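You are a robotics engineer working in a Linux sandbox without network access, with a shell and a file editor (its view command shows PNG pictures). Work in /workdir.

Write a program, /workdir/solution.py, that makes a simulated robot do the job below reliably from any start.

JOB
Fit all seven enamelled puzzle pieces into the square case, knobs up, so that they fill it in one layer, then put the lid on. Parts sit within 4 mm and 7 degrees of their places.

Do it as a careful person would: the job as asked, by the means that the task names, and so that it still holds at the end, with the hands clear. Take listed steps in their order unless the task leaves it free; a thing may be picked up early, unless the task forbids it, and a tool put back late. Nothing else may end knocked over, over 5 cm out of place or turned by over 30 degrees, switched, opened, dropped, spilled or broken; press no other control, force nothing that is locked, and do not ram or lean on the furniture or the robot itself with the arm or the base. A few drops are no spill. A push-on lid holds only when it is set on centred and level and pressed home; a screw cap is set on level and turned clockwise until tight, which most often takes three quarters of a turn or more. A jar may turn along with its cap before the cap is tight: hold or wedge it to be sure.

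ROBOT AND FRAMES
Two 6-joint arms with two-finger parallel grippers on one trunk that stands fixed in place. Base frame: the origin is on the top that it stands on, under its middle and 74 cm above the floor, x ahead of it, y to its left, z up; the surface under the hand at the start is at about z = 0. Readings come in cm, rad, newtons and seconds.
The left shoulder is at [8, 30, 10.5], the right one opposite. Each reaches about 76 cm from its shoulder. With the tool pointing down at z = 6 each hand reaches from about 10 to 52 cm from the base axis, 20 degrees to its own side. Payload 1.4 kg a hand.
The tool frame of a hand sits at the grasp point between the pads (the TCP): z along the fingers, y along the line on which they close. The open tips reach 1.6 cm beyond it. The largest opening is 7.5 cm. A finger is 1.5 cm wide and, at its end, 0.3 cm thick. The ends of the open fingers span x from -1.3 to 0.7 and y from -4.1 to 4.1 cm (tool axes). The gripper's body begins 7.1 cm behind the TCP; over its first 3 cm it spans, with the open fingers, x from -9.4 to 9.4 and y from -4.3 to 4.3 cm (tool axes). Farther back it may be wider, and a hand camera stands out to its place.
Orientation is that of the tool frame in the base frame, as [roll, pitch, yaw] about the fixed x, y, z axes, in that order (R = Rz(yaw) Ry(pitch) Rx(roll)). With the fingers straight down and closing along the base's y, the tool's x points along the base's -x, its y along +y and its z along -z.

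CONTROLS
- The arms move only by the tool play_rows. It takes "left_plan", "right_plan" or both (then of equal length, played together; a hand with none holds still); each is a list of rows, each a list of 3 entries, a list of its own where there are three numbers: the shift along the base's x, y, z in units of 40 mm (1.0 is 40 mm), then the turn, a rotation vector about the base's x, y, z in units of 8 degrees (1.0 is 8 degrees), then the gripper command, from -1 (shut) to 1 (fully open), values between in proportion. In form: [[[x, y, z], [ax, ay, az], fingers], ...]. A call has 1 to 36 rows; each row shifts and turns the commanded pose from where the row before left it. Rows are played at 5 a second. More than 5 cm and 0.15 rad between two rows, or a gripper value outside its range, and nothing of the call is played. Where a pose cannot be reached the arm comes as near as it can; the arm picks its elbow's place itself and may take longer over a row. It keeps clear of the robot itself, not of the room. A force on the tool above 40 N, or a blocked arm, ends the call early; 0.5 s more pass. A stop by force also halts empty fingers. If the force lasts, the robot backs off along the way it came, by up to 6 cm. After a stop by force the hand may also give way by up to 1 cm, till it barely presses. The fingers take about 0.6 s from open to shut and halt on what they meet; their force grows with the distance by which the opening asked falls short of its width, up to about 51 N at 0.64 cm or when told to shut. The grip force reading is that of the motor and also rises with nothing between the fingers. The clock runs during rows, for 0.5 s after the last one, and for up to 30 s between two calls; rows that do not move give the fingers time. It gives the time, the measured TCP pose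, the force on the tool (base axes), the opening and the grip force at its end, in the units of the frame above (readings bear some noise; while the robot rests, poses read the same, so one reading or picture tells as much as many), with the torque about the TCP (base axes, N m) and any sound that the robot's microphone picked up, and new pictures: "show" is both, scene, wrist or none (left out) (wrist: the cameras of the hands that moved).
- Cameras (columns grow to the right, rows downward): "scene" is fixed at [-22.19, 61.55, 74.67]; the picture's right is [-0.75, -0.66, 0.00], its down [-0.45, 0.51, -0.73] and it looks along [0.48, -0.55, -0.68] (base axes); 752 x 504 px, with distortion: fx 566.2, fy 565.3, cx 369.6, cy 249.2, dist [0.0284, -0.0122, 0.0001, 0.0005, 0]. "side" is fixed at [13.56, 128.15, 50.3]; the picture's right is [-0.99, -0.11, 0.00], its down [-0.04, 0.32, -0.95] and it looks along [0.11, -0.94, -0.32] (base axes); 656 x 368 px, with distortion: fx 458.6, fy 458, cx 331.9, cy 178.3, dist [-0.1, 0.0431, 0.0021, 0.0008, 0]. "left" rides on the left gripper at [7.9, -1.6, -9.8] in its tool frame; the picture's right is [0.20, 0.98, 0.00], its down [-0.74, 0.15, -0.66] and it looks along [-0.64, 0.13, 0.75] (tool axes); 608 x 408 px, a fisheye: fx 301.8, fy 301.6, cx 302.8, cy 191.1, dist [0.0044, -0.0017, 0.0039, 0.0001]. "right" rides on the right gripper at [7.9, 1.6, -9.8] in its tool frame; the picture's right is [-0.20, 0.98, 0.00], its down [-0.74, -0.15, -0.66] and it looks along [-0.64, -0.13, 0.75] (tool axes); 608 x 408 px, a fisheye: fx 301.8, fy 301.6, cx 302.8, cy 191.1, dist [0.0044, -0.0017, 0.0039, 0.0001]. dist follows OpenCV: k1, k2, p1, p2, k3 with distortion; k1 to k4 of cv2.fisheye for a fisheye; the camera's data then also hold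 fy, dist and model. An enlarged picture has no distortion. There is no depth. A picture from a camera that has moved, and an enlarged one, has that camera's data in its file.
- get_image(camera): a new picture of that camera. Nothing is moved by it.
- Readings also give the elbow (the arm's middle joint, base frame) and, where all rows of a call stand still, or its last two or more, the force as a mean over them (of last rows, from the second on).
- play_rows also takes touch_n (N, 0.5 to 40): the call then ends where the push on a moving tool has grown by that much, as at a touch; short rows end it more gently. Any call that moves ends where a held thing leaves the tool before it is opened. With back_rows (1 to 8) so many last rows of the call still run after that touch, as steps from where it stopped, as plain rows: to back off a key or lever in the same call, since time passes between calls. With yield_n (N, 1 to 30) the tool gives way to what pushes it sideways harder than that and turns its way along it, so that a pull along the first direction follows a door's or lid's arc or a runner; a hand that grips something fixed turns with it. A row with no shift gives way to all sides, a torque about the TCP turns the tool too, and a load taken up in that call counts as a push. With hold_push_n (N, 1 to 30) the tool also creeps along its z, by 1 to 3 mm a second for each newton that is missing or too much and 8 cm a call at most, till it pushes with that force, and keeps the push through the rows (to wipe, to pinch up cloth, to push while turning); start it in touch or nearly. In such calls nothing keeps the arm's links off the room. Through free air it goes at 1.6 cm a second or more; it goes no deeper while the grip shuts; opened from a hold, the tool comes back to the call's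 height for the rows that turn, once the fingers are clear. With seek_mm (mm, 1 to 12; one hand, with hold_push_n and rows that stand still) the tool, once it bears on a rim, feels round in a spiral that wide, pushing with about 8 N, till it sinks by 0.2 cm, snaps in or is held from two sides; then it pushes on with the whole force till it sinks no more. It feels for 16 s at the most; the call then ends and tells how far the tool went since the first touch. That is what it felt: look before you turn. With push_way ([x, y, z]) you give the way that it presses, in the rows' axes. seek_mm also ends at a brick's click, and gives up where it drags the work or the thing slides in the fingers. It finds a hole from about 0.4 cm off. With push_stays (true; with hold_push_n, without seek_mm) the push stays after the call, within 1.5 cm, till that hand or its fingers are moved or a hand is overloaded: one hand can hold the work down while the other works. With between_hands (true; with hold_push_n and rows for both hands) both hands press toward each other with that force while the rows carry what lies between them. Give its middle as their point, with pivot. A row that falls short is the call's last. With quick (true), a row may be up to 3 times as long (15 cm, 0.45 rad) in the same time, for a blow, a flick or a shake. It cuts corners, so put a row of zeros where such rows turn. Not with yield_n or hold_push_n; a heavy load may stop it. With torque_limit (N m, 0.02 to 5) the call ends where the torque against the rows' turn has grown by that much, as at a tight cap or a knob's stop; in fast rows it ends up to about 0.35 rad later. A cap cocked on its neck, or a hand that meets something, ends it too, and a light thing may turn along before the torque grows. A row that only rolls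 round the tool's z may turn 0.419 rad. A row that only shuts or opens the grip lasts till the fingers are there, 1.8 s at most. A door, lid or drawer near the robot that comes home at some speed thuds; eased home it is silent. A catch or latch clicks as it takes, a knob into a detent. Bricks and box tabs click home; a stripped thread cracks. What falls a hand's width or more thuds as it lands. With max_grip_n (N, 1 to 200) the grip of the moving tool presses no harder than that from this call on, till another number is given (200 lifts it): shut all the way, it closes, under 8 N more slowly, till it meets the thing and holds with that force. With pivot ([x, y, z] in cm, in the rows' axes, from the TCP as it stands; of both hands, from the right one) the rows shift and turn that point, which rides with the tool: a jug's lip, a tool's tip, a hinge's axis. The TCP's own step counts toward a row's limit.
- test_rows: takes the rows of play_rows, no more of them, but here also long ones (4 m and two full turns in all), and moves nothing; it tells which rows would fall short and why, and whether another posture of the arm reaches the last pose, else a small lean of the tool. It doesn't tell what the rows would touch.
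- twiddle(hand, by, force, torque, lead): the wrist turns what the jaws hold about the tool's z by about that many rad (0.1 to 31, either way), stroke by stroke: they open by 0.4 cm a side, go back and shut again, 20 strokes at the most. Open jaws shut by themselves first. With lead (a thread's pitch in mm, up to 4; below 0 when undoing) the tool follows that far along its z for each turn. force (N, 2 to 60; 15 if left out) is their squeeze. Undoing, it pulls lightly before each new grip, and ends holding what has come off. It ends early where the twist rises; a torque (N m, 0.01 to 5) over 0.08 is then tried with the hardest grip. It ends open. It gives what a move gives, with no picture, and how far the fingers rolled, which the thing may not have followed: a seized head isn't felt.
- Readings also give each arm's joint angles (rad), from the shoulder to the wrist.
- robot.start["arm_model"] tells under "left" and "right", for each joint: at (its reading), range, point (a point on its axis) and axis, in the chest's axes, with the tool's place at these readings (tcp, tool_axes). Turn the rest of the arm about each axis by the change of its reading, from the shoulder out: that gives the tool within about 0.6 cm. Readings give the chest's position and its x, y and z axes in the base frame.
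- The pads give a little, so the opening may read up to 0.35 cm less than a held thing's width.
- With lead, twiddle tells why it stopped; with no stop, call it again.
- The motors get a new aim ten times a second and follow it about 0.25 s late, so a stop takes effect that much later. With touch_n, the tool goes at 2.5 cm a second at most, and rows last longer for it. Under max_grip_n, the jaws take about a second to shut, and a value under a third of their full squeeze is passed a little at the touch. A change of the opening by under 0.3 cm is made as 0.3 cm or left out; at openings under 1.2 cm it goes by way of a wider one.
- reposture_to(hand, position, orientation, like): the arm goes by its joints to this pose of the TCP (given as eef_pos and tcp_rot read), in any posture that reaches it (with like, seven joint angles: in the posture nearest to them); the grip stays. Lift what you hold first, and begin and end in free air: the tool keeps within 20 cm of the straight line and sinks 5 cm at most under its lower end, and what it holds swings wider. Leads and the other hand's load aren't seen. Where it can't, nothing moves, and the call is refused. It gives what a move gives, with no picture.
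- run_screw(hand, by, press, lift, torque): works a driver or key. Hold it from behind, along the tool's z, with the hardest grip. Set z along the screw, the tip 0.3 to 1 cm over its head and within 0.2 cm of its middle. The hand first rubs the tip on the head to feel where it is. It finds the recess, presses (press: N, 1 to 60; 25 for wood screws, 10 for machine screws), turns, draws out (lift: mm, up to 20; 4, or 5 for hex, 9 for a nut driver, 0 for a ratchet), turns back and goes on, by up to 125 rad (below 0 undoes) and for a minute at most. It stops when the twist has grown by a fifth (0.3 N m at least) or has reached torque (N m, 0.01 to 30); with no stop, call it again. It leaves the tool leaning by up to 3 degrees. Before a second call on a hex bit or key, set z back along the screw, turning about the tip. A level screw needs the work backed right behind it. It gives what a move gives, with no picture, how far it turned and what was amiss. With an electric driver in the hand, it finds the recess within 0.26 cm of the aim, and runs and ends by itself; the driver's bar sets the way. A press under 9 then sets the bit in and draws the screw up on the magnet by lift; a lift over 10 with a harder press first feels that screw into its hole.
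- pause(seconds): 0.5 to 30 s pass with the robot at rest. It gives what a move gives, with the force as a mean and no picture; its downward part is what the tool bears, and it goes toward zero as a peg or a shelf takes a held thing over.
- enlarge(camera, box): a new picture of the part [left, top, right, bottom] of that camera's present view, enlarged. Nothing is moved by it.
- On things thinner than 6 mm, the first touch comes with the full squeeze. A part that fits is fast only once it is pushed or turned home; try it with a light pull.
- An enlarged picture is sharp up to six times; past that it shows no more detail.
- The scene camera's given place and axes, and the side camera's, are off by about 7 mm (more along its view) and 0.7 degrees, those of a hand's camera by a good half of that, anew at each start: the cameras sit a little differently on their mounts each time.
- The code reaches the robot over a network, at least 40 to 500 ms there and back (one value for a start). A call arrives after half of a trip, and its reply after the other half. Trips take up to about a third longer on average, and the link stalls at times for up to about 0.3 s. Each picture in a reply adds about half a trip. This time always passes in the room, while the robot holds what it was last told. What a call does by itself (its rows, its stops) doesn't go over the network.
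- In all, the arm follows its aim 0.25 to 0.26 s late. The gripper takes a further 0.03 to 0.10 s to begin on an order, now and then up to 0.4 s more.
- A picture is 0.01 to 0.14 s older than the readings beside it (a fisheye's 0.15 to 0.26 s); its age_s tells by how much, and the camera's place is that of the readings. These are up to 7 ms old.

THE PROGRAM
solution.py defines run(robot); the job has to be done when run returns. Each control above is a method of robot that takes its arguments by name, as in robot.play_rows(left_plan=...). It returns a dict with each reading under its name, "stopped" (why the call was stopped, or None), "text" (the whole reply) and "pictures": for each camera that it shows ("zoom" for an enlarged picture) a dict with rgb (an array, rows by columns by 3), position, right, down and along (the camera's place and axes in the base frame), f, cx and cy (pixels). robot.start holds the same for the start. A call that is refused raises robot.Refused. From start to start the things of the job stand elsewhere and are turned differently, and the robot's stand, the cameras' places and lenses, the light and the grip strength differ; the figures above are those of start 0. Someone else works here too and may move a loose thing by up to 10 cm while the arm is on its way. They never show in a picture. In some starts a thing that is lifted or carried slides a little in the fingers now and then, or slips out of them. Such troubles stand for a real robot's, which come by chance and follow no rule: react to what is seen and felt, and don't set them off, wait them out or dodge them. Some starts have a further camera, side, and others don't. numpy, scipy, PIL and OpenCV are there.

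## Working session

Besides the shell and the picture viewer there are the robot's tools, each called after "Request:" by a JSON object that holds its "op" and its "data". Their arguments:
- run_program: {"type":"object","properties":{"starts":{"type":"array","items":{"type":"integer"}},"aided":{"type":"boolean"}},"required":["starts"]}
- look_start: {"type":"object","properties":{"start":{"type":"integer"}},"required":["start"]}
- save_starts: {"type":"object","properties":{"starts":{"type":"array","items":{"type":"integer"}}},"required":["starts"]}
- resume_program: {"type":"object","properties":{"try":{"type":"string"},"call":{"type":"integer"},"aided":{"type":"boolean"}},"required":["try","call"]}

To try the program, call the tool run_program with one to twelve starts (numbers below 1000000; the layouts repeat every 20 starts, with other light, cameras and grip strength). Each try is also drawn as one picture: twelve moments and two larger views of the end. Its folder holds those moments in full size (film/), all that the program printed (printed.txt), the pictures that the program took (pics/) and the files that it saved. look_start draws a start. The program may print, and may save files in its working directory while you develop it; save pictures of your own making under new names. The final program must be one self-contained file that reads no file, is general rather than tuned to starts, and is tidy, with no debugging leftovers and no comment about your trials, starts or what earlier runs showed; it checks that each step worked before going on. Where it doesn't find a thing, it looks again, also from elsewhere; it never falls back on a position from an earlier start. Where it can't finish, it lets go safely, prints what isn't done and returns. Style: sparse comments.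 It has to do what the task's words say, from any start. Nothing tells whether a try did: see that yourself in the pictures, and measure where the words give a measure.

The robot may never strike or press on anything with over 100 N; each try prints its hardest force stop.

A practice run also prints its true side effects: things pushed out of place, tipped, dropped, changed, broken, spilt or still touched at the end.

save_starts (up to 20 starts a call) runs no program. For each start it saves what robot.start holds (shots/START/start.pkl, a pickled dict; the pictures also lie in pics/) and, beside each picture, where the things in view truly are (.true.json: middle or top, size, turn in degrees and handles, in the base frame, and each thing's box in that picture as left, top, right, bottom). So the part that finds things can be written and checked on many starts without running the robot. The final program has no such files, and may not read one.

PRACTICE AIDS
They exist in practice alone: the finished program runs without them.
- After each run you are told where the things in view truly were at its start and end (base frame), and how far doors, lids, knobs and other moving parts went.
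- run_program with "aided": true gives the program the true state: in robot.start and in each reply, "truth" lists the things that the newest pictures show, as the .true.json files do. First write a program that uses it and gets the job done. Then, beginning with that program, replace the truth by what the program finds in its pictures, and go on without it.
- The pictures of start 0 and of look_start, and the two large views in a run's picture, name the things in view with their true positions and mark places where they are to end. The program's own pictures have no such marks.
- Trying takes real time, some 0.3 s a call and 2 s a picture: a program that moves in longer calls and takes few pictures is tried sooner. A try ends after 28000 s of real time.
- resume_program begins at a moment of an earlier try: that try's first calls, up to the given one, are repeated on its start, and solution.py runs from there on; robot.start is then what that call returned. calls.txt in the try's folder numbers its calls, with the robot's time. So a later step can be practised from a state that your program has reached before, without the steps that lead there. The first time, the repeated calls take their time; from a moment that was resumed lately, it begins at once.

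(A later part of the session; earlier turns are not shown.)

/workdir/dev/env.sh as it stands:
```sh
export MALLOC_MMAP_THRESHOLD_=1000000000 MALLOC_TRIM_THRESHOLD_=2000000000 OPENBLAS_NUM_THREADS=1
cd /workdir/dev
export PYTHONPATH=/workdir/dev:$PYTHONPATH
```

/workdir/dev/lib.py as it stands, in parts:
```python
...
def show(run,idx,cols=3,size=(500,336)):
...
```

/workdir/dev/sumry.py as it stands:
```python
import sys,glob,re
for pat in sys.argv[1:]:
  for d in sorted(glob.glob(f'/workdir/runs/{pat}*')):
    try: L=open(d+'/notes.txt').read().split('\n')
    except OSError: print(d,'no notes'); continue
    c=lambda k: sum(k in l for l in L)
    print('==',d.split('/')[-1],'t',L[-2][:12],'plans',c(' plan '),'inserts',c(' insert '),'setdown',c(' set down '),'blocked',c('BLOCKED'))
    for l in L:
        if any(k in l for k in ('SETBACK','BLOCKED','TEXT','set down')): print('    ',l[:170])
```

```bash
cd /workdir/dev; cat src/g_task.py
```

```text
# ----------------------------------------------------------------- the job

# Joint angles of the left arm; those of the right are their mirror image.
PARKED = np.array([0, -0.4, 0.9, 1.4, 0, 0])
SURVEY = np.array([(0.3, -0.1, 1.7, 1.3, -0.9, -1.4), (0.1, -0.4, 1.5, 1.4, 0, -1.2), (-0.3, -0.1, 1.7, 1.1, 0.9, 1.9),
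                   (-0.7, -0.45, 1.6, 1.4, -0.1, -1.9), (-0.1, -0.2, 1.3, 1.4, 0, -1.5), (0, -0.3, 1.5, 1.4, 0, 0),
                   (0, 0.3, 1.3, 1.4, -0.5, -1.6), (-0.3, 0.4, 1.2, 1.4, 0.6, 1.7)])
# How far a thing may shift and turn in the fingers, along the hand's axes: when it slides, and otherwise.
SLIDING, STEADY = (0.5, 0.1, 0.5, 0.015, 0.1, 0.1), (0.1, 0.1, 0.1, 0.01, 0.015, 0.015)


class Watcher:
    """Finds the things and keeps their poses up to date."""

    def __init__(self, robot):
        self.world = World()
        self.case, self.lid = self.world.case, self.world.lid
        self.arms = [Arm(robot, side, self.world, slice(18 * i, 18 * i + 18)) for i, side in enumerate(SHOULDER)]
        self.fixed = [Eye(robot, name) for name in ("scene", "side") if name in robot.start["pictures"]]
        self.active = self.slots = None

    def use(self, arm):
        """Folds the other arm up, out of the way."""
        for other in self.arms:
            parked = PARKED * MIRROR[other.name]
            if other is not arm and np.abs(other.q - parked).max() > 0.1:
                other.travel(parked)
        self.active = arm

    def inside(self, thing):
        return self.world.seated() if thing is self.case else []

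    def locate(self, picture, thing, guess):
        inside = self.inside(thing)
        parts = alone(thing.model) + [(piece.model, piece.place) for piece in inside]
        return locate(picture, parts, guess, self.world.solids(thing, *inside))

    def track(self, picture, thing, partly=False):
        """Measures a thing anew where it is expected; False if it is not seen there."""
        found = self.locate(picture, thing, self.world.guess(picture.eye, thing))
        DEBUG.note("track", thing.model.name, found.good, found.quality, found.matched)  #D
        seen = found.good or partly and found.quality > 0.33 and self.world.expects(picture.eye, thing, found)
        if seen:
            self.world.absorb(picture.eye, thing, found)
        return seen

    def register(self, eye, model, found):
        """Books a fit to the known thing that it shows, or else to a missing one. The far cameras only give leads."""
        if eye in self.fixed:
            ray = found.pose[:3, 3] - eye.camera[:3, 3]
            found.pose = pose(ray * (model.thickness + FLOOR / 2 - found.pose[2, 3]) / ray[2]) @ found.pose

        def distance(thing):
            return np.inf if thing.pose is None else norm(step(thing.pose, found.pose)[:3])

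        kin = [thing for thing in self.world.things if thing.model is model]
        DEBUG.note("found", eye.name, model.name, found.quality, found.pose[:3, 3], [t.sure for t in kin])  #D
        for thing in sorted(kin, key=lambda thing: (not thing.sure, distance(thing))):
            if thing.pose is not None and not self.inside(thing):
                found.turn_to(model, thing.pose)
            if eye in self.fixed:
                if not thing.sure and not thing.lead:
                    thing.pose, thing.lead = found.pose, True
                if distance(thing) < 4:
                    return
            elif thing.place is not None or thing is eye.held:
                if distance(thing) < 1.3:
                    return
            elif not thing.sure or distance(thing) < 1.5 or self.world.expects(eye, thing, found):
                return self.world.absorb(eye, thing, found)

    def examine_frame(self, eye, T):
        close = eye.zoom(T[:3, 3] + 2 * UP, 13)
        found = self.locate(close, self.lid, Guess(lifted(T, 3.2)))
        if found.good:
            return self.register(eye, LID, found)
        turns = variants(CASE, T) if self.inside(self.case) else [T]
        found = max((self.locate(close, self.case, Guess(turned)) for turned in turns), key=lambda f: (f.good, f.matched))
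        if found.good:
            self.register(eye, CASE, found)

    def search(self, eye):
        """Looks for missing things in all that the eye sees from where it is."""
        picture = eye.look()
        for thing in self.world.others(*self.world.seated(), eye.held) if eye in self.arms else []:
            if picture.shows(apply(thing.pose, thing.model.corners)).mean() > 0.7:
                self.track(picture, thing)
        for lead in Overview(picture).frames([thing.hull() for thing in self.world.others()]):
            if not (self.case.sure and self.lid.sure):
                self.examine_frame(eye, eye.camera @ lead)
        known = [thing.hull() for thing in self.world.others(self.case)] + (self.case.solids() if self.case.sure else [])
        for lead in Overview(picture).blobs(known):
            spot = (eye.camera @ lead)[:3, 3]
            taken = any(outside(thing.hull(), spot) < 0.3 for thing in self.world.others(self.case))
            if not taken and not all(piece.sure for piece in self.world.pieces):
                for model, found in identify(eye.zoom(spot, 8), spot, (LARGE, MEDIUM, SMALL, SQUARE, SLANTED)):
                    self.register(eye, model, found)

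    def from_above(self, thing, count):
        """Takes a camera over the thing from one side after another, with a held thing out of its view."""
        arms = [arm for arm in self.arms if arm.held] or self.arms
        aside = arms[0].held.model.radius + 3 if arms[0].held else 0
        H = flat(*thing.pose[:2, 3], PIECE_TOP, 0) @ spin(TURNS) @ LEANED @ pose([0, aside, -6] + thing.model.radius * np.array([0.35, 0, -0.4]))
        costs = {arm: strain(arm, H, 0) + LEAN_COST + 0.5 * (arm is not self.active) for arm in arms}
        for _ in range(count):
            arm = min(arms, key=lambda arm: costs[arm].min())
            best = costs[arm].argmin()
            if np.isinf(costs[arm][best]):
                return
            for cost in costs.values():
                cost += 2 * np.exp(2 * (np.cos(TURNS - TURNS[best]) - 1))
            self.use(arm)
            if not arm.held:
                arm.fingers = 1.0
            arm.hover(H[best])
            yield arm

    def follow_leads(self):
        """Looks closely where missing things were last seen, also on top of other things."""
        for thing in self.world.things:
            if not thing.lead:
                continue
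            thing.lead, (x, y) = False, thing.pose[:2, 3]
            for arm in self.from_above(thing, 3):
                found = self.locate(arm.look(), thing, Guess(thing.pose))
                if found.good:
                    self.register(arm, thing.model, found)
                if not thing.sure:
                    self.search(arm)
                for height in () if thing is self.case else (0.8, 3.3):
                    spot = np.array([x, y, height + thing.model.thickness])
                    if not thing.sure:
                        for model, found in identify(arm.zoom(spot, thing.model.radius + 4), spot, [thing.model], 5):
                            self.register(arm, model, found)
                if thing.sure:
                    break

    def survey(self):
        """Looks over the table from more and more places until every thing is found."""
        self.follow_leads()
        for i, posture in enumerate(SURVEY):
            if self.world.missing() and i in ((0, 4) if self.slots else (3, 6)):
                self.use(self.active if self.active.held else None)
                for eye in self.fixed:
                    self.search(eye)
                self.follow_leads()
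            for arm in sorted(self.arms, key=lambda arm: (bool(arm.held), arm is not self.active)):
                if not self.world.missing() and (self.slots or i > 1):
                    return
                self.use(arm)
                arm.travel(posture * MIRROR[arm.name])
                self.search(arm)
        for piece in self.world.seated() if not self.case.sure else []:
            self.world.doubt(piece)
        if self.world.missing():
            raise Setback("not found: " + ", ".join(thing.model.name for thing in self.world.missing()))

    def measure_case(self, picture, partly=False):
        if not self.track(picture, self.case, partly):
            self.world.doubt(self.case)
            raise Setback("the case is not seen where it stood")
        return picture

    def measure_seated(self, picture, piece):
        """1 if the piece is seen lying in its slot, -1 if not, 0 if the picture shows too little of it."""
        model, solids, slot = piece.model, self.world.solids(piece), self.slots[piece.slot][1]
        if picture.shows(apply(piece.pose, model.points[model.telling]), solids).mean() < 0.6:
            return 0
        free = fit(picture, alone(model), Guess(piece.pose, (0.5, 0.5, 0.7, 0.15, 0.15, 0.1)), solids)
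        level = fit(picture, alone(model), Guess(piece.pose, (1, 1, 0.002, 0.0005, 0.0005, 0.1)), solids)
        rise = np.abs(apply(inv(piece.pose) @ free.pose, at_height(model.outline, 0))[:, 2]).max()
        off = offset_from(model, slot, inv(self.case.pose) @ level.pose)
        DEBUG.note("seated", model.name, free.good, free.quality, (inv(self.case.pose) @ level.pose - slot)[:2, 3], off[5] * 57, "rise", rise)  #D
        if free.quality < 0.3 or rise > 0.6 or norm(off[:2]) > 0.4 or off[5] > 0.1:
            return -1
        if free.good:
            self.world.seat(piece, piece.slot, level.pose)
        return int(free.good)

    def inspect(self, votes, needed):
        """Looks at seated pieces from above until the views agree; those not seen in their slots have to be found anew."""
        def open_cases():
            return [piece for piece in votes if -3 < votes[piece] < needed]

        for arm in self.from_above(self.case, 5 if open_cases() else 0):
            picture = self.measure_case(arm.zoom(self.case.pose[:3, 3], CASE.radius))
            for piece in open_cases():
                votes[piece] += self.measure_seated(picture, piece)
            if not open_cases():
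                break
        for piece in votes:
            if votes[piece] < 1:
                self.world.doubt(piece)
        if self.world.missing():
            raise Setback(f"the {self.world.missing()[0].model.name} is not seen in its slot")

    def check_seated(self, arm, *newest):
        """Measures the case and the pieces in it; looks closer at any that seem out of place."""
        picture = self.measure_case(arm.look())
        votes = {piece: self.measure_seated(picture, piece) for piece in self.world.seated()}
        self.inspect({piece: vote for piece, vote in votes.items() if vote < 0 or piece in newest}, 1)

    def measure_hold(self, arm):
        """Measures how the held thing sits in the fingers; False if the picture does not show it."""
        thing = arm.held
        picture = arm.zoom(thing.pose[:3, 3], thing.model.radius + 0.5)
        found = locate(picture, alone(thing.model), Guess(thing.pose, SLIDING, arm.hand))
        DEBUG.note("hold", found.good, found.quality, found.matched, step(inv(arm.hand) @ thing.pose, inv(arm.hand) @ found.pose) * [1, 1, 1, 57, 57, 57], apply(inv(arm.hand) @ found.pose, UP[None]))  #D
        miss, steady = unpose(inv(thing.pose) @ found.pose), Guess(thing.pose, STEADY, arm.hand).info
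        blend = np.linalg.solve(found.info + steady, found.info @ miss)
        slid = miss @ steady @ blend > 12
        if found.good:
            arm.carry(thing, found.pose if slid else thing.pose @ pose(blend[:3], blend[3:]))
        return found.good or found.quality > 0.35 and not slid


class Job(Watcher):
    def __init__(self, robot):
        super().__init__(robot)
        self.deliveries = self.surveys = 0
        self.inspected = self.closed = False

    def pick(self, plan):
        arm, thing = plan.arm, plan.thing
        model, planned = thing.model, thing.pose

        def above(height):
            return pose(height * thing.pose[:3, 2]) @ grasp_poses(thing.pose)[0][plan.grasp]

        thing.tried.append((arm, plan.grasp))
        self.use(arm)
        arm.fingers = (2 * model.knob_radius + OPENING) / 3.75 - 1
        arm.travel(arm.joints_for(above(5.5), SLACK))
        for height in (model.top + 0.5, None):
            if not self.track(arm.zoom(thing.pose[:3, 3], model.radius + 1), thing):
                self.world.doubt(thing)
                raise Setback(f"the {model.name} is not seen where it lay")
            if norm(step(planned, thing.pose) * [1, 1, 1, 10, 10, 6]) > 1.5:
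                thing.tried.pop()
                return
            if height:
                arm.steer(above(height), 0.2, 2)
        arm.steer(above(model.top + 0.3), 0.15, 2)
        for height in (1.2, 0.5, 0):
            arm.steer(above(height), 0, 1)
        arm.steer(above(0), 0.1, 2)
        arm.open_to(0)
        DEBUG.note("gripped", arm.width, step(arm.hand, above(0)))  #D
        arm.carry(thing, arm.hand @ inv(GRASPS[plan.grasp[1]]))
        self.deliveries = 0
        arm.rise(2.2)
        self.measure_hold(arm)

    def hand_for(self, arm, place):
        """The hand pose that puts the held thing at a place in the case's frame."""
        return self.case.pose @ place @ inv(arm.hold)

    def off(self, thing, place):
        """How far the thing's corners are from where they would be at the place, in the case's axes."""
        corners = at_height(thing.model.outline, 0)
        return apply(inv(self.case.pose) @ thing.pose, corners) - apply(place, corners)

    def align(self, arm, place, tolerance):
        """Steers by sight until the held thing hangs at the place."""
        for _ in range(3):
            arm.steer(self.hand_for(arm, place), 0.11, 3)
            seen = self.measure_hold(arm)
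            if arm.held is not self.lid:
                self.measure_case(arm.look(), partly=True)
            off = norm(self.off(arm.held, place) * [1, 1, 0.3], axis=1).max()
            DEBUG.note("align", self.off(arm.held, place).mean(0), off)  #D
            if seen and off < tolerance:
                break
        if not seen or off > 3 * tolerance:
            raise Setback(f"the {arm.held.model.name} is not seen hanging over its place")

    def release(self, arm):
        arm.ease()
        thing, arm.held = arm.held, None
        self.world.anchor(thing, thing.pose)
        arm.open_to(2 * thing.model.knob_radius + 1.2)

    def insert(self, arm, slot, goal):
        piece, model, depth = arm.held, arm.held.model, RIM - FLOOR
        toward_camera = unit((goal @ inv(arm.hold))[:3, 0] * [1, 1, 0])
        arm.hover(self.hand_for(arm, pose(3 * toward_camera) @ flat(0, 0, PIECE_TOP + 4.6, yaw_of(goal))))
        self.check_seated(arm)
        seated = self.world.seated()
        final = roomiest(model, pose(goal[:3, 3] * [SPREAD - 1, SPREAD - 1, 0]) @ goal, seated, 0.03, 0.12)[0]
        entry, play = roomiest(model, final, seated, 0.25, 0.4)
        DEBUG.note("insert", model.name, (final - goal)[:2, 3], (entry - goal)[:2, 3], play)  #D
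        if play < 0.02 and self.deliveries > 2:
            worst = min(seated, key=lambda other: play_round(model, goal, [other]))
            self.world.doubt(worst)
            raise Setback(f"the {worst.model.name} leaves no room")
        # The camera judges depth least well, so later attempts aim a little nearer to it or farther from it.
        entry = pose(toward_camera * (0, 0, 0.15, -0.15)[self.deliveries - 1]) @ entry
        arm.travel(arm.joints_for(self.hand_for(arm, lifted(entry, depth + 1.1))))
        self.align(arm, lifted(entry, depth + 1.1), 0.3)
        free = arm.lower(self.hand_for(arm, lifted(entry, depth + 0.4))) < 0.3
        if free:
            arm.steer(self.hand_for(arm, lifted(entry, depth + 0.35)), 0.1, 3)
            free = arm.lower(self.hand_for(arm, lifted(entry, 0.9))) < 0.3
        self.world.nudged(self.case)
        if free:
            arm.steer(self.hand_for(arm, lifted(final, 0.8)), 0.15, 1)
            arm.lower(self.hand_for(arm, lifted(final, -0.6)), 0.5)
        self.measure_hold(arm)
        DEBUG.note("down", free, self.off(piece, final)[:, 2], self.off(piece, final).mean(0))  #D
        if self.off(piece, final)[:, 2].max() > 0.9:
            arm.rise(depth + 1.3 - self.off(piece, final)[:, 2].mean())
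            raise Setback(f"the {model.name} does not go into its slot")
        self.release(arm)
        self.world.seat(piece, slot, piece.pose)
        arm.rise()
        self.check_seated(arm, piece)

    def set_down(self, arm, goal):
        """Stands the held thing on a free spot, board or table, from which it can be taken to the goal."""
        thing = arm.held
        spots, onward = staging(self.world, self.arms, thing, goal)
        H = spots @ inv(arm.hold)
        H = H[(strain(arm, H, 1, 0).clip(max=30) + onward).argmin()]
        DEBUG.note("set down", thing.model.name, H[:3, 3])  #D
        arm.travel(arm.joints_for(lifted(H, 1.0)))
        arm.lower(lifted(H, -1.5), 0.5)
        self.release(arm)
        arm.rise()
        if not self.track(arm.zoom(thing.pose[:3, 3], thing.model.radius + 1), thing):
            self.world.doubt(thing)

    def lid_is_home(self, goal):
        off = self.off(self.lid, goal)
        DEBUG.note("lid", off[:, 2], off.mean(0))  #D
        return off[:, 2].max() < 0.5 and norm(off.mean(0)[:2]) < 1

    def put_lid_on(self, arm, goal):
        """The held lid hides the case, so the case is measured from either side of it first."""
        hover = lifted(goal, 3.2)
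        aside = unit(self.hand_for(arm, hover)[:3, 1] * [1, 1, 0])
        aside *= np.sign(aside @ (arm.hand - self.case.pose)[:3, 3])
        for distance in (14, 9, -9):
            arm.hover(pose(distance * aside) @ self.hand_for(arm, hover))
            self.measure_hold(arm)
            self.measure_case(arm.look(), partly=distance < 14)
        arm.hover(self.hand_for(arm, hover))
        for shift in np.r_[np.zeros((1, 2)), circle(0.3, 6)[[0, 3, 1, 4, 2, 5]]]:
            aim = pose([*shift, 0]) @ goal
            self.align(arm, lifted(aim, 1.5), 0.2)
            DEBUG.truth(arm, goal)  #D
            arm.lower(self.hand_for(arm, lifted(aim, -0.8)), 1.5)
            self.measure_hold(arm)
            DEBUG.truth(arm, goal)  #D
            if self.lid_is_home(goal):
                break
            DEBUG.note("BLOCKED lid")  #D
            arm.rise(1.4)
        else:
            raise Setback("the lid does not go down over the case's lip")
        self.release(arm)
        arm.rise()
        if not self.track(arm.look(), self.lid):
            self.world.doubt(self.lid)
        self.closed = self.lid.sure and self.lid_is_home(goal)
        DEBUG.truth(arm, goal)  #D

    def destination(self, thing):
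        """The slot of a piece, and its place or the lid's in the case's frame."""
        if thing is self.lid:
            return None, pose(LID_TOP * UP)
        taken = [piece.slot for piece in self.world.pieces]
        return next((i, place) for i, (model, place) in enumerate(self.slots) if model is thing.model and i not in taken)

    def fetch(self):
        """Picks the next thing, or else what lies in its way."""
        loose = self.world.loose()
        first = min(loose, key=lambda piece: self.destination(piece)[0], default=self.lid)
        things = self.world.lying_on(self.case)[:1] or [thing for thing in loose + [self.lid] if thing.model is first.model]
        things = [thing for thing in things if not self.world.lying_on(thing)] or self.world.lying_on(things[0])[:1]
        plan = plan_pick(self.world, self.arms, things, self.case.pose @ self.destination(things[0])[1])
        DEBUG.note("plan", plan.thing.model.name, plan.arm.name, plan.cost, plan.grasp[0], np.degrees([TURNS[plan.grasp[1]], LEANS[plan.grasp[1]]]), plan.thing.pose[:3, 3])  #D
        self.pick(plan)

    def deliver(self, arm):
        """Takes the held thing to the case or, where the hold or the case does not allow that, sets it down."""
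        self.use(arm)
        thing = arm.held
        slot, place = self.destination(thing)
        places = variants(thing.model, place)
        costs = strain(arm, self.hand_for(arm, places), 2.4, -0.01)
        ready = not self.world.lying_on(self.case, thing) and (thing is not self.lid or self.inspected)
        firm = abs(apply(arm.hold, UP[None])[0, 0] + 0.2) < thing.model.knob_radius
        self.deliveries += 1
        if not (ready and firm) or np.isinf(costs.min()) or self.deliveries > 4:
            self.set_down(arm, self.case.pose @ place)
        elif thing is self.lid:
            self.put_lid_on(arm, places[costs.argmin()])
        else:
            self.inspected = False
            self.insert(arm, slot, places[costs.argmin()])

    def advance(self):
        """Does the next thing that is still to be done."""
        if self.world.missing():
            self.surveys += 1
            self.survey()
        self.surveys = 0
        self.slots = self.slots or choose_pattern(self.world, self.arms)
        holding = [arm for arm in self.arms if arm.held]
        if holding:
            self.deliver(holding[0])
        elif self.world.loose() or self.inspected or self.world.lying_on(self.case):
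            self.fetch()
        else:
            self.inspect(dict.fromkeys(self.world.pieces, 0), 2)
            self.inspected = True

    def withdraw(self):
        for arm in self.arms:
            if arm.held:
                self.set_down(arm, arm.held.pose)
        self.use(None)

    def attempt(self, action):
        try:
            action()
        except Setback as setback:
            print(f"Setback: {setback}.")
            DEBUG.setback(setback)  #D
            return False
        return True

    def work(self):
        for _ in range(100):
            self.attempt(self.advance)
            if self.closed or self.surveys > 2:
                break
        if not any(self.attempt(self.withdraw) for _ in range(4)):
            print("Not done: the hands could not be withdrawn.")
        for piece in self.world.loose():
            print(f"Not done: a {piece.model.name} is not in its place.")
        print("Done: all pieces are in the case and the lid is on." if self.closed else "Not done: the lid is not on.")


def run(robot):
    DEBUG.begin(robot)  #D
    job = Job(robot)  #D
    DEBUG.job = job  #D
    try:  #D
        job.work()  #D
    finally:  #D
        DEBUG.end()  #D
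    Job(robot).work()  #F
```

Request:
{"op": "run_program", "data": {"starts": [244,245,246,267,248,249]}}

```text
start 244: the program ran to its end; ended at 483 s after 365 calls; force stops 0; side effects: none; picture: runs/027_start244/film.png
truly, at the start (base frame, cm): square case middle [29.8, -21.1, 1.4], turned -94.0 degrees; large triangle middle [36.5, 5.1, 2.6], turned 39.0 degrees; large triangle middle [29.0, 19.1, 2.6], turned 21.0 degrees; medium triangle middle [44.0, -4.5, 2.6], turned 1.0 degrees; square block middle [50.2, 16.3, 2.3], turned 151.0 degrees; slanted block middle [24.4, -2.9, 2.6], turned -85.0 degrees; small triangle middle [6.7, -51.2, 1.7], turned -157.0 degrees; small triangle middle [25.4, -61.3, 2.6], turned -140.0 degrees; enamelled lid middle [46.5, -57.4, 3.3], turned -86.0 degrees; lid board middle [36.7, -49.6, 0.5], turned -92.0 degrees; puzzle board middle [35.2, 5.4, 0.5], turned -87.0 degrees; large petal middle [35.3, 31.1, -33.8], turned 0.0 degrees
truly, at the end (base frame, cm): square case middle [29.8, -21.1, 1.4], turned -94.0 degrees; large triangle middle [29.6, -24.8, 2.6], turned -4.0 degrees; large triangle middle [33.5, -21.3, 2.6], turned 86.0 degrees; medium triangle middle [24.7, -15.3, 2.6], turned 42.0 degrees; square block middle [30.0, -17.6, 2.6], turned 86.0 degrees; slanted block middle [24.3, -22.6, 2.6], turned -93.0 degrees; small triangle middle [33.8, -15.9, 2.6], turned 177.0 degrees; small triangle middle [28.2, -21.1, 2.6], turned -94.0 degrees; enamelled lid middle [29.8, -21.1, 4.7], turned -4.0 degrees
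Setback: the medium triangle is not in the fingers.
Done: all pieces are in the case and the lid is on.
real 382 s, 106 pictures, 1 setbacks

start 245: the program ran to its end; ended at 550 s after 376 calls; force stops 0; side effects: none; picture: runs/027_start245/film.png
truly, at the start (base frame, cm): square case middle [43.3, 9.6, 1.4], turned -96.0 degrees; large triangle middle [37.6, 35.3, 2.6], turned 39.0 degrees; large triangle middle [23.0, 52.3, 1.7], turned -107.0 degrees; medium triangle middle [45.1, 25.7, 2.6], turned 1.0 degrees; square block middle [50.7, 44.4, 2.4], turned 80.0 degrees; slanted block middle [25.5, 27.2, 2.6], turned -85.0 degrees; small triangle middle [22.3, -14.1, 2.0], turned 162.0 degrees; small triangle middle [28.3, -31.2, 2.0], turned 86.0 degrees; enamelled lid middle [44.6, -10.8, 3.5], turned 180.0 degrees; puzzle board middle [36.3, 35.6, 0.5], turned -87.0 degrees; lid board middle [38.1, -15.7, 0.5], turned -92.0 degrees
truly, at the end (base frame, cm): square case middle [43.3, 9.6, 1.4], turned -96.0 degrees; large triangle middle [39.7, 9.8, 2.6], turned -96.0 degrees; large triangle middle [43.6, 13.3, 2.6], turned 174.0 degrees; medium triangle middle [48.2, 3.7, 2.6], turned -141.0 degrees; square block middle [42.9, 5.9, 2.6], turned 175.0 degrees; slanted block middle [48.9, 10.8, 2.6], turned -96.0 degrees; small triangle middle [39.2, 4.5, 2.6], turned -6.0 degrees; small triangle middle [45.2, 9.2, 2.6], turned 84.0 degrees; enamelled lid middle [43.3, 9.6, 4.7], turned 84.0 degrees
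Setback: the small triangle is not seen where it lay.
Done: all pieces are in the case and the lid is on.
real 393 s, 93 pictures, 1 setbacks

start 246: the program ran to its end; ended at 545 s after 388 calls; force stops 0; side effects: none; picture: runs/027_start246/film.png
truly, at the start (base frame, cm): square case middle [36.8, 4.6, 1.4], turned -165.0 degrees; large triangle middle [42.9, 30.3, 2.6], turned -13.0 degrees; large triangle middle [22.6, 42.1, 2.6], turned 104.0 degrees; medium triangle middle [39.5, 20.4, 2.6], turned -1.0 degrees; square block middle [43.9, 45.6, 2.3], turned 115.0 degrees; slanted block middle [34.1, 45.2, 2.5], turned 77.0 degrees; small triangle middle [24.7, -17.2, 2.6], turned -98.0 degrees; small triangle middle [21.0, -33.7, 2.6], turned 24.0 degrees; enamelled lid middle [43.2, -28.1, 3.5], turned -103.0 degrees; lid board middle [34.5, -24.6, 0.5], turned -98.0 degrees; puzzle board middle [35.7, 30.5, 0.5], turned -91.0 degrees
truly, at the end (base frame, cm): square case middle [36.8, 4.6, 1.4], turned -166.0 degrees; large triangle middle [36.0, 8.2, 2.6], turned -166.0 degrees; large triangle middle [33.3, 3.9, 2.6], turned -76.0 degrees; medium triangle middle [43.4, 0.8, 2.6], turned -121.0 degrees; square block middle [37.7, 1.2, 2.6], turned -166.0 degrees; slanted block middle [41.6, 7.7, 2.6], turned 104.0 degrees; small triangle middle [38.6, 5.1, 2.6], turned 104.0 degrees; small triangle middle [34.7, -1.5, 2.6], turned 14.0 degrees; enamelled lid middle [36.8, 4.6, 4.7], turned 15.0 degrees
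Setback: the small triangle is not seen where it lay.
Setback: the small triangle does not go into its slot.
Done: all pieces are in the case and the lid is on.
real 415 s, 101 pictures, 2 setbacks

start 267: the program ran to its end; ended at 438 s after 318 calls; force stops 0; side effects: none; picture: runs/027_start267/film.png
truly, at the start (base frame, cm): square case middle [27.8, 20.3, 1.4], turned -95.0 degrees; large triangle middle [26.7, 44.6, 2.6], turned 36.0 degrees; large triangle middle [11.8, 60.8, 2.3], turned -159.0 degrees; medium triangle middle [33.7, 34.6, 2.6], turned -2.0 degrees; square block middle [40.7, 54.5, 2.3], turned 10.0 degrees; slanted block middle [14.2, 37.3, 2.6], turned -88.0 degrees; small triangle middle [20.3, -14.7, 2.6], turned 48.0 degrees; small triangle middle [0.4, -13.5, 1.7], turned 140.0 degrees; enamelled lid middle [36.9, -10.9, 3.5], turned -81.0 degrees; puzzle board middle [25.5, 45.0, 0.5], turned -90.0 degrees; lid board middle [29.6, -11.7, 0.5], turned -81.0 degrees; large petal middle [25.3, 62.5, -33.8], turned 0.0 degrees
truly, at the end (base frame, cm): square case middle [27.8, 20.3, 1.4], turned -95.0 degrees; large triangle middle [24.2, 20.6, 2.6], turned -95.0 degrees; large triangle middle [27.6, 16.9, 2.6], turned -5.0 degrees; medium triangle middle [33.7, 25.3, 2.6], turned -49.0 degrees; square block middle [31.5, 20.2, 2.6], turned -95.0 degrees; slanted block middle [26.4, 25.9, 2.6], turned -5.0 degrees; small triangle middle [33.0, 16.4, 2.6], turned 85.0 degrees; small triangle middle [27.9, 22.1, 2.6], turned 175.0 degrees; enamelled lid middle [27.8, 20.4, 4.7], turned 85.0 degrees
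Done: all pieces are in the case and the lid is on.
real 340 s, 89 pictures, 0 setbacks

start 248: the program ran to its end; ended at 487 s after 359 calls; force stops 0; side effects: none; picture: runs/027_start248/film.png
truly, at the start (base frame, cm): square case middle [36.4, 19.2, 1.4], turned 13.0 degrees; large triangle middle [39.5, 51.3, 2.6], turned 101.0 degrees; large triangle middle [23.3, 60.4, 2.3], turned -5.0 degrees; medium triangle middle [44.5, 34.2, 2.6], turned -3.0 degrees; square block middle [50.9, 58.3, 2.5], turned 115.0 degrees; slanted block middle [25.0, 37.1, 2.6], turned -89.0 degrees; small triangle middle [26.7, -12.5, 2.6], turned -163.0 degrees; small triangle middle [9.1, -12.2, 1.7], turned -147.0 degrees; enamelled lid middle [46.9, -13.6, 3.5], turned 153.0 degrees; puzzle board middle [36.4, 44.7, 0.5], turned -91.0 degrees; lid board middle [38.7, -13.0, 0.5], turned -87.0 degrees
truly, at the end (base frame, cm): square case middle [36.4, 19.2, 1.4], turned 13.0 degrees; large triangle middle [40.0, 20.0, 2.6], turned 103.0 degrees; large triangle middle [35.5, 22.8, 2.6], turned -167.0 degrees; medium triangle middle [32.3, 12.6, 2.6], turned 148.0 degrees; square block middle [32.9, 18.3, 2.6], turned 103.0 degrees; slanted block middle [39.4, 14.2, 2.6], turned -167.0 degrees; small triangle middle [30.3, 21.6, 2.6], turned -77.0 degrees; small triangle middle [36.9, 17.6, 2.6], turned 13.0 degrees; enamelled lid middle [36.4, 19.1, 4.7], turned 103.0 degrees
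Setback: the lid is not in the fingers.
Done: all pieces are in the case and the lid is on.
real 350 s, 92 pictures, 1 setbacks

start 249: the program ran to its end; ended at 454 s after 330 calls; force stops 0; side effects: none; picture: runs/027_start249/film.png
truly, at the start (base frame, cm): square case middle [33.1, 18.7, 1.4], turned -92.0 degrees; large triangle middle [46.8, 43.2, 2.6], turned -176.0 degrees; large triangle middle [20.2, 60.4, 2.2], turned -29.0 degrees; medium triangle middle [44.9, 35.4, 2.6], turned 0.0 degrees; square block middle [36.7, 58.0, 2.6], turned -90.0 degrees; slanted block middle [25.3, 37.2, 2.6], turned -86.0 degrees; small triangle middle [31.7, -2.0, 2.6], turned 119.0 degrees; small triangle middle [10.4, -4.9, 1.7], turned -129.0 degrees; enamelled lid middle [45.2, -7.5, 3.5], turned -95.0 degrees; puzzle board middle [36.2, 45.4, 0.5], turned -88.0 degrees; lid board middle [37.6, -7.3, 0.5], turned -92.0 degrees
truly, at the end (base frame, cm): square case middle [33.1, 18.7, 1.4], turned -92.0 degrees; large triangle middle [33.2, 22.4, 2.6], turned 178.0 degrees; large triangle middle [29.6, 18.6, 2.6], turned -91.0 degrees; medium triangle middle [38.5, 13.0, 2.6], turned -136.0 degrees; square block middle [33.0, 14.9, 2.6], turned -1.0 degrees; slanted block middle [38.6, 20.3, 2.6], turned -91.0 degrees; small triangle middle [29.4, 13.2, 2.6], turned -2.0 degrees; enamelled lid middle [33.2, 18.6, 4.7], turned -91.0 degrees
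Setback: the small triangle is not seen where it lay.
Done: all pieces are in the case and the lid is on.
real 341 s, 90 pictures, 1 setbacks
```

```bash
cd /workdir/dev; . ./env.sh; python sumry.py 027; grep -n -B28 -A22 "does not go" ../runs/027_start246/notes.txt | cut -c1-200
```

```text
== 027_start244 t  482.8 p105  plans 9 inserts 7 setdown 0 blocked 0
      186.1 p47 TEXT stopped in row 4 (right hand): the held thing left the tool; the commanded pose is now the measured one []
      186.1 p47 SETBACK the medium triangle is not in the fingers
== 027_start245 t  550.0 p92 E plans 11 inserts 7 setdown 1 blocked 0
      381.6 p64 set down small triangle [30.71 -5.97 4.56]
      410.1 p66 SETBACK the small triangle is not seen where it lay
== 027_start246 t  545.2 p100  plans 11 inserts 8 setdown 1 blocked 0
      250.0 p51 SETBACK the small triangle is not seen where it lay
      299.4 p61 SETBACK the small triangle does not go into its slot
      299.4 p61 set down small triangle [25.29 -5.54 3.68]
== 027_start248 t  486.7 p91 E plans 10 inserts 7 setdown 1 blocked 0
      395.2 p74 TEXT stopped in row 5 (right hand): the held thing left the tool; the commanded pose is now the measured one []
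      395.2 p74 SETBACK the lid is not in the fingers
      413.7 p78 set down lid [27.62 -5.81 5.74]
== 027_start249 t  453.7 p89 E plans 9 inserts 7 setdown 0 blocked 0
      326.4 p64 SETBACK the small triangle is not seen where it lay
== 027_start267 t  438.4 p88 E plans 10 inserts 7 setdown 0 blocked 0
236- 271.9 p57 hold True 0.75 64 [-0.05 0.07 -0.07 0.11 -0.17 0.40] [-0.24 0.07 0.87]
237- 276.8 p58 track case True 0.79 260
238- 276.8 p58 expects right case 0.79 [0.06 0.23 0.48 -0.15 0.02 0.20] 0.86
239- 276.8 p58 seated large triangle True 0.91 [0.08 0.11] 0.25 rise 0.13
240- 276.8 p58 seated medium triangle True 0.88 [0.12 0.01] 0.24 rise 0.19
241- 276.8 p58 insert small triangle [-0.07 -0.07] [0.19 0.09] 0.18
242- 278.9 p58 steer [0.11 -0.20 0.49 0.72 -0.51 0.01]
243- 280.1 p58 steer [-0.09 -0.02 -0.08 -0.15 0.18 0.12]
244- 280.1 p59 hold True 0.57 50 [0.10 0.04 -0.19 0.05 -1.58 0.13] [-0.09 0.10 0.77]
245- 280.1 p60 track case True 0.75 183
246- 280.1 p60 expects right case 0.75 [0.14 0.00 0.00 0.18 0.48 -0.03] 0.69
247- 280.1 p60 align [-0.05 0.03 0.10] 0.07
248- 283.1 p60 lower [0.04 0.10 -0.55 -0.08 0.17 -0.08] 0 [-4.70 -5.30 -2.60]
249- 284.1 p60 lower [-0.06 -0.01 -0.50 -0.42 0.49 -0.08] 0.25 [0.10 1.80 0.10]
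250- 285.2 p60 lower [-0.06 -0.00 -0.32 -0.42 0.49 -0.08] 0.37 [0.40 0.80 0.90]
251- 286.2 p60 lower [-0.04 0.02 0.05 -0.34 0.41 -0.08] 0 [-1.20 -0.90 0.20]
252- 286.2 p60 steer [-0.04 0.02 0.01 -0.34 0.42 -0.07]
253- 287.3 p60 lower [0.00 -0.05 -1.23 -0.18 0.26 -0.18] -0.22 [2.50 2.60 1.20]
254- 288.3 p60 lower [-0.12 0.04 -1.02 -0.22 0.22 0.05] -0.12 [0.00 -0.50 0.00]
255- 289.4 p60 lower [-0.09 0.08 -0.67 -0.18 0.18 0.06] 0 [-0.30 1.10 -0.50]
256- 290.4 p60 lower [-0.05 0.07 -0.26 0.28 -0.40 0.05] 0 [-0.90 -1.20 0.30]
257- 291.4 p60 lower [-0.07 -0.07 0.04 -0.06 -0.09 -0.06] 0 [0.40 0.50 -0.30]
258- 291.4 p60 steer [-0.29 -0.29 -0.06 -0.05 -0.09 -0.06]
259- 293.8 p60 lower [-0.01 -0.02 -0.74 -0.06 -0.13 0.34] 0 [1.90 1.20 1.30]
260- 294.8 p60 lower [0.03 -0.05 -0.68 -0.11 0.07 0.24] 0.24 [2.40 1.50 1.70]
261- 295.8 p60 lower [0.02 -0.05 -0.68 -0.19 0.15 0.24] 0.54 [2.60 2.00 3.60]
262- 295.8 p61 hold True 0.72 63 [0.63 0.09 -0.97 0.90 -3.53 1.04] [0.50 0.21 -0.04]
263- 295.8 p61 down True [0.78 0.97 1.09] [-0.23 -0.65 0.95]
264: 299.4 p61 SETBACK the small triangle does not go into its slot
265- 299.4 p61 set down small triangle [25.29 -5.54 3.68]
266- 304.8 p61 lower [-0.04 0.11 -2.60 -0.22 0.20 -0.15] -0.28 [0.20 1.10 -0.70]
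267- 305.9 p61 lower [0.02 0.01 -2.51 -0.25 0.13 0.13] -0.07 [0.20 -1.10 1.20]
268- 306.9 p61 lower [0.02 0.01 -2.16 0.08 -0.10 0.13] 0 [1.20 -0.20 0.50]
269- 307.9 p61 lower [0.03 -0.05 -1.98 -0.11 0.02 0.19] 0.12 [-0.80 0.30 0.50]
270- 309.0 p61 lower [0.02 -0.00 -1.69 -0.02 -0.04 0.24] 0 [0.00 0.30 2.10]
271- 310.0 p61 lower [0.04 -0.03 -1.74 -0.10 0.23 -0.03] 0.35 [0.20 0.40 5.20]
272- 311.1 p61 lower [0.01 -0.07 -1.73 -0.20 0.30 -0.03] 0.64 [1.80 1.30 7.40]
273- 315.6 p62 track small triangle True 0.71 70
274- 315.6 p62 expects right small triangle 0.71 [0.17 0.47 -0.81 0.20 0.47 1.09] 0.01
275- 315.6 p62 plan small triangle left 0.02 0 [270.00 -7.00] [25.16 -5.45 2.12]
276- 326.1 p63 track small triangle True 0.87 92
277- 326.1 p63 expects left small triangle 0.87 [0.03 -0.26 0.03 -0.21 -0.35 0.02] 0.44
278- 326.1 p63 steer [-0.18 -0.34 -3.89 0.14 -0.13 -0.94]
279- 328.4 p63 steer [-0.09 0.02 0.08 0.04 0.07 0.30]
280- 328.4 p64 track small triangle True 0.88 87
281- 328.4 p64 expects left small triangle 0.88 [-0.01 -0.10 -0.08 0.26 -0.23 0.06] 0.34
282- 328.4 p64 steer [-0.11 -0.06 -0.14 0.17 0.01 0.28]
283- 328.4 p64 steer [-0.11 -0.05 -0.84 0.17 0.01 0.28]
284- 330.0 p64 steer [-0.02 -0.09 -0.57 -0.17 -0.05 0.27]
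285- 331.2 p64 steer [0.03 0.10 -0.57 0.08 -0.02 -0.18]
286- 332.5 p64 steer [0.08 -0.00 0.08 0.03 -0.04 -0.18]
```

View /workdir/runs/027_start249/film.png

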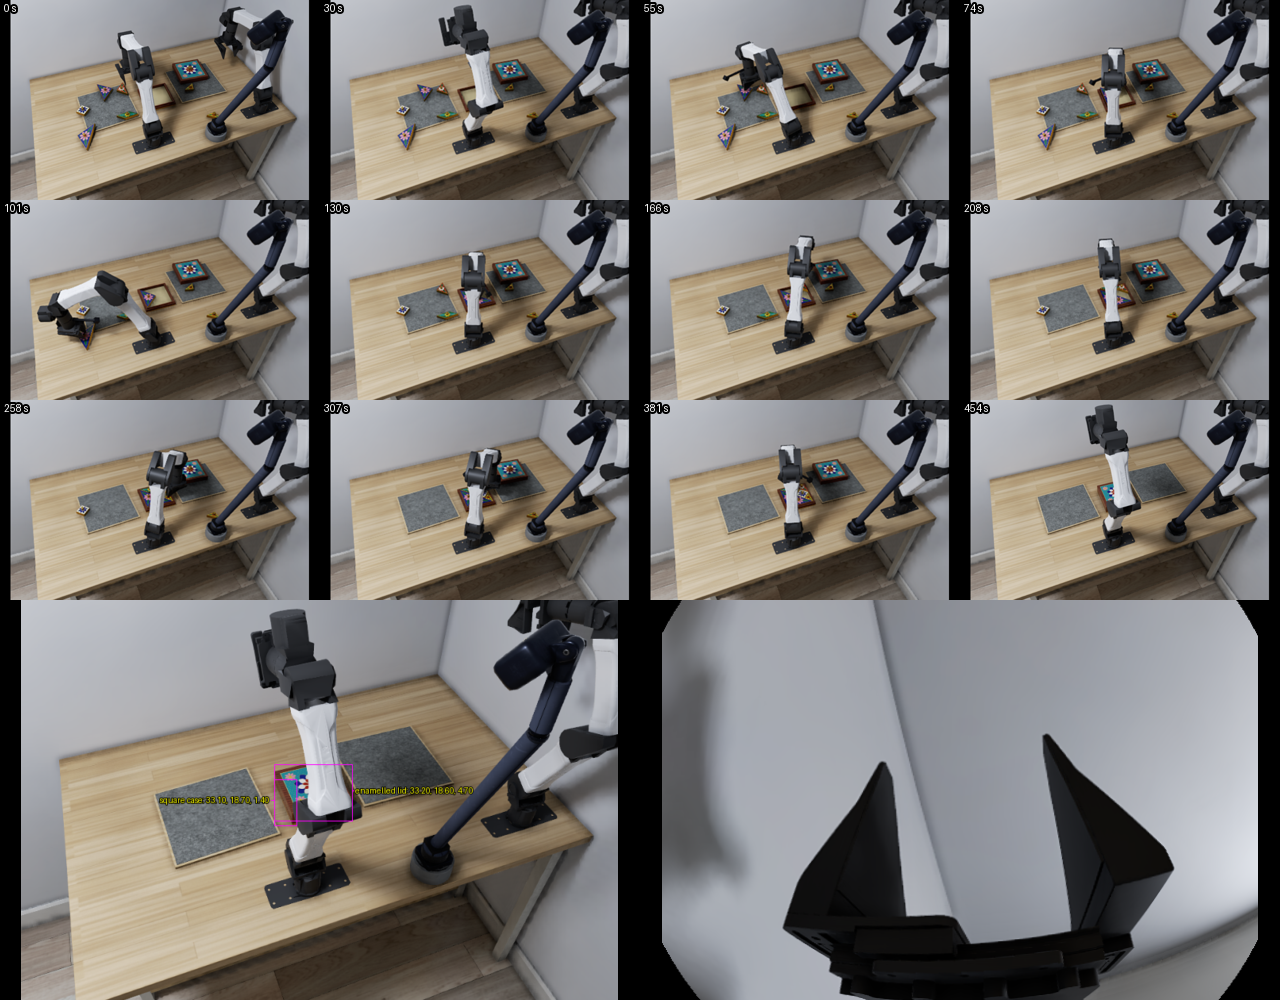

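```bash
cd /workdir/dev; . ./env.sh; cat lib.py | head -80; cat t_hold.py
```

```text
import glob,pickle,time,sys
_src=''.join(open(f).read() for f in sorted(glob.glob('/workdir/dev/src/*.py')))
_src+=open('/workdir/dev/debug.py').read()
open('/tmp/all.py','w').write(_src)
exec(compile(_src,'/tmp/all.py','exec'))
np.set_printoptions(precision=2,suppress=True,linewidth=170)
NAME={'large triangle':LARGE,'medium triangle':MEDIUM,'small triangle':SMALL,'square block':SQUARE,'slanted block':SLANTED,'enamelled lid':LID,'square case':CASE}
def campose(p):
    T=np.eye(4); T[:3,:3]=Rotation.from_matrix(np.array([p['right'],p['down'],p['along']]).T).as_matrix(); T[:3,3]=p['position']; return T
def tcp(r,side): return pose(r[side+'_eef_pos'],Rotation.from_euler('xyz',r[side+'_tcp_rot']).as_rotvec())
def truth_pose(t):
    m=NAME[t['name']]; T=flat(*t['centre'],np.radians(t['yaw']))
    if m is CASE: return T@pose([0,0,-1.4])
    if m is LID: return T@pose([0,0,.35])
    c=(m.outline.min(0)+m.outline.max(0))/2
    return T@pose([-c[0],-c[1],-.1])
def draw(pic,items,scale=1):
    im=cv2.resize(pic.data['rgb'],None,fx=scale,fy=scale,interpolation=cv2.INTER_CUBIC).copy()
    for m,T,col in items:
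        O=at_height(m.outline,LEDGE if m is CASE else 0); O=np.concatenate([np.linspace(a,b,8) for a,b in zip(O,np.roll(O,-1,0))])
        cv2.polylines(im,[np.round(((pic.project(apply(T,O))+.5)*scale-.5)*16).astype(np.int32)],True,col,1,cv2.LINE_AA,4)
    return im
def montage(ims,cols,f='/tmp/m.png',size=None):
    size=size or ims[0].shape[1::-1]; ims=[cv2.resize(i,size,interpolation=cv2.INTER_AREA) for i in ims]
    while len(ims)%cols: ims.append(ims[0]*0)
    cv2.imwrite(f,np.vstack([np.hstack(ims[i:i+cols]) for i in range(0,len(ims),cols)])[...,::-1])
class FakeEye:
    def __init__(s,camera,solids=(),name='left'): s.camera,s.solids,s.name=camera,list(solids),name
MODEL={m.name:m for m in NAME.values()}
def loadlog(run): return pickle.load(open(glob.glob(f'/workdir/runs/{run}*/log.pkl')[0],'rb'))
def logpic(l):
    d=dict(l['data']); d['rgb']=cv2.imdecode(d['rgb'],1); return Picture(d,FakeEye(l['camera'],l['solids'],l['eye']))
def show(run,idx,cols=3,size=(500,336)):
    L=loadlog(run); ims=[]
    for i in idx:
        l=L[i]; p=logpic(l); im=draw(p,[(MODEL[n],T,(0,255,0) if sure else (255,0,255)) for n,T,sure,pl in l['things'] if T is not None])
        if l['hand'] is not None:
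            for c in finger_corners(l['width']):
                for uv in p.project(apply(l['hand'],c[:8])): cv2.circle(im,tuple(uv.round().astype(int).clip(-999,2000)),2,(0,255,255),-1)
        k=min(size[0]/im.shape[1],size[1]/im.shape[0]); im=cv2.resize(im,None,fx=k,fy=k,interpolation=cv2.INTER_AREA)
        o=np.zeros((size[1],size[0],3),np.uint8); o[:im.shape[0],:im.shape[1]]=im[:size[1],:size[0]]; cv2.putText(o,str(i),(4,16),0,.6,(255,255,0),2); ims.append(o)
    montage(ims,cols)
from bench import *
HS=(0.5,0.1,0.5,0.015,0.1,0.1); last=None
for c in cases():
    if c['kind']!='hold': continue
    p=logpic(c['l']); H=c['l']['hand']; key=c['run'],c['seq']; mount=inv(H)@p.pose
    first=not(last and last[0]==key); T=c['T'] if first else p.pose@last[1]
    f=locate(p,alone(c['m']),Guess(T,HS,H)); d=step(inv(H)@T@pose(UP),inv(H)@f.pose@pose(UP))*[1,1,1,57,57,57]
    if f.good: last=key,inv(p.pose)@f.pose
    if first or norm(d*[1,1,1,.07,.07,.07])>.2 or not f.good: print('F' if first else '    ',c['run'][-3:],c['i'],c['model'][:5],'%.2f'%f.quality,f.good,d, (inv(H)@f.pose@pose(UP))[:3,3])
```

```bash
cd /workdir/dev; . ./env.sh; python -c "
from lib import *
show('027_start246',[57,59,60,61],2,(600,420))
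"; grep -h "down " ../runs/02[5-7]_*/notes.txt | grep -v "set down" | awk '{print \$0}' 2>/dev/null | head -0; grep -h " down " ../runs/02[5-7]_*/notes.txt | grep -v "set down" | sed 's/.*down //' | sort -t'[' -k2 | awk '{print}' | python -c "
import sys,re
import numpy as np
v=[]
for l in sys.stdin:
    m=re.findall(r'\[([^\]]*)\]',l)
    v.append((max(map(float,m[0].split())),l.strip()))
v.sort()
print(len(v)); print('\n'.join(x[1] for x in v[-12:]))
"
```

```text
121
True [0.11 0.19 0.15] [0.14 0.06 0.15]
True [0.17 0.18 0.19] [-0.03 -0.07 0.18]
True [0.19 0.15 0.14 0.18] [-0.08 -0.06 0.17]
True [0.19 0.18 0.18] [-0.04 -0.00 0.18]
True [0.19 0.19 0.19] [-0.09 -0.01 0.19]
True [0.20 0.17 0.20] [0.04 -0.09 0.19]
True [0.17 0.18 0.21 0.21] [-0.04 -0.00 0.19]
True [0.19 0.21 0.18 0.15] [0.06 -0.14 0.18]
True [0.19 0.10 0.14 0.22] [-0.06 -0.04 0.16]
True [0.25 0.22 0.19] [0.03 0.17 0.22]
True [0.26 0.21 0.26] [0.06 0.13 0.24]
True [0.78 0.97 1.09] [-0.23 -0.65 0.95]
```

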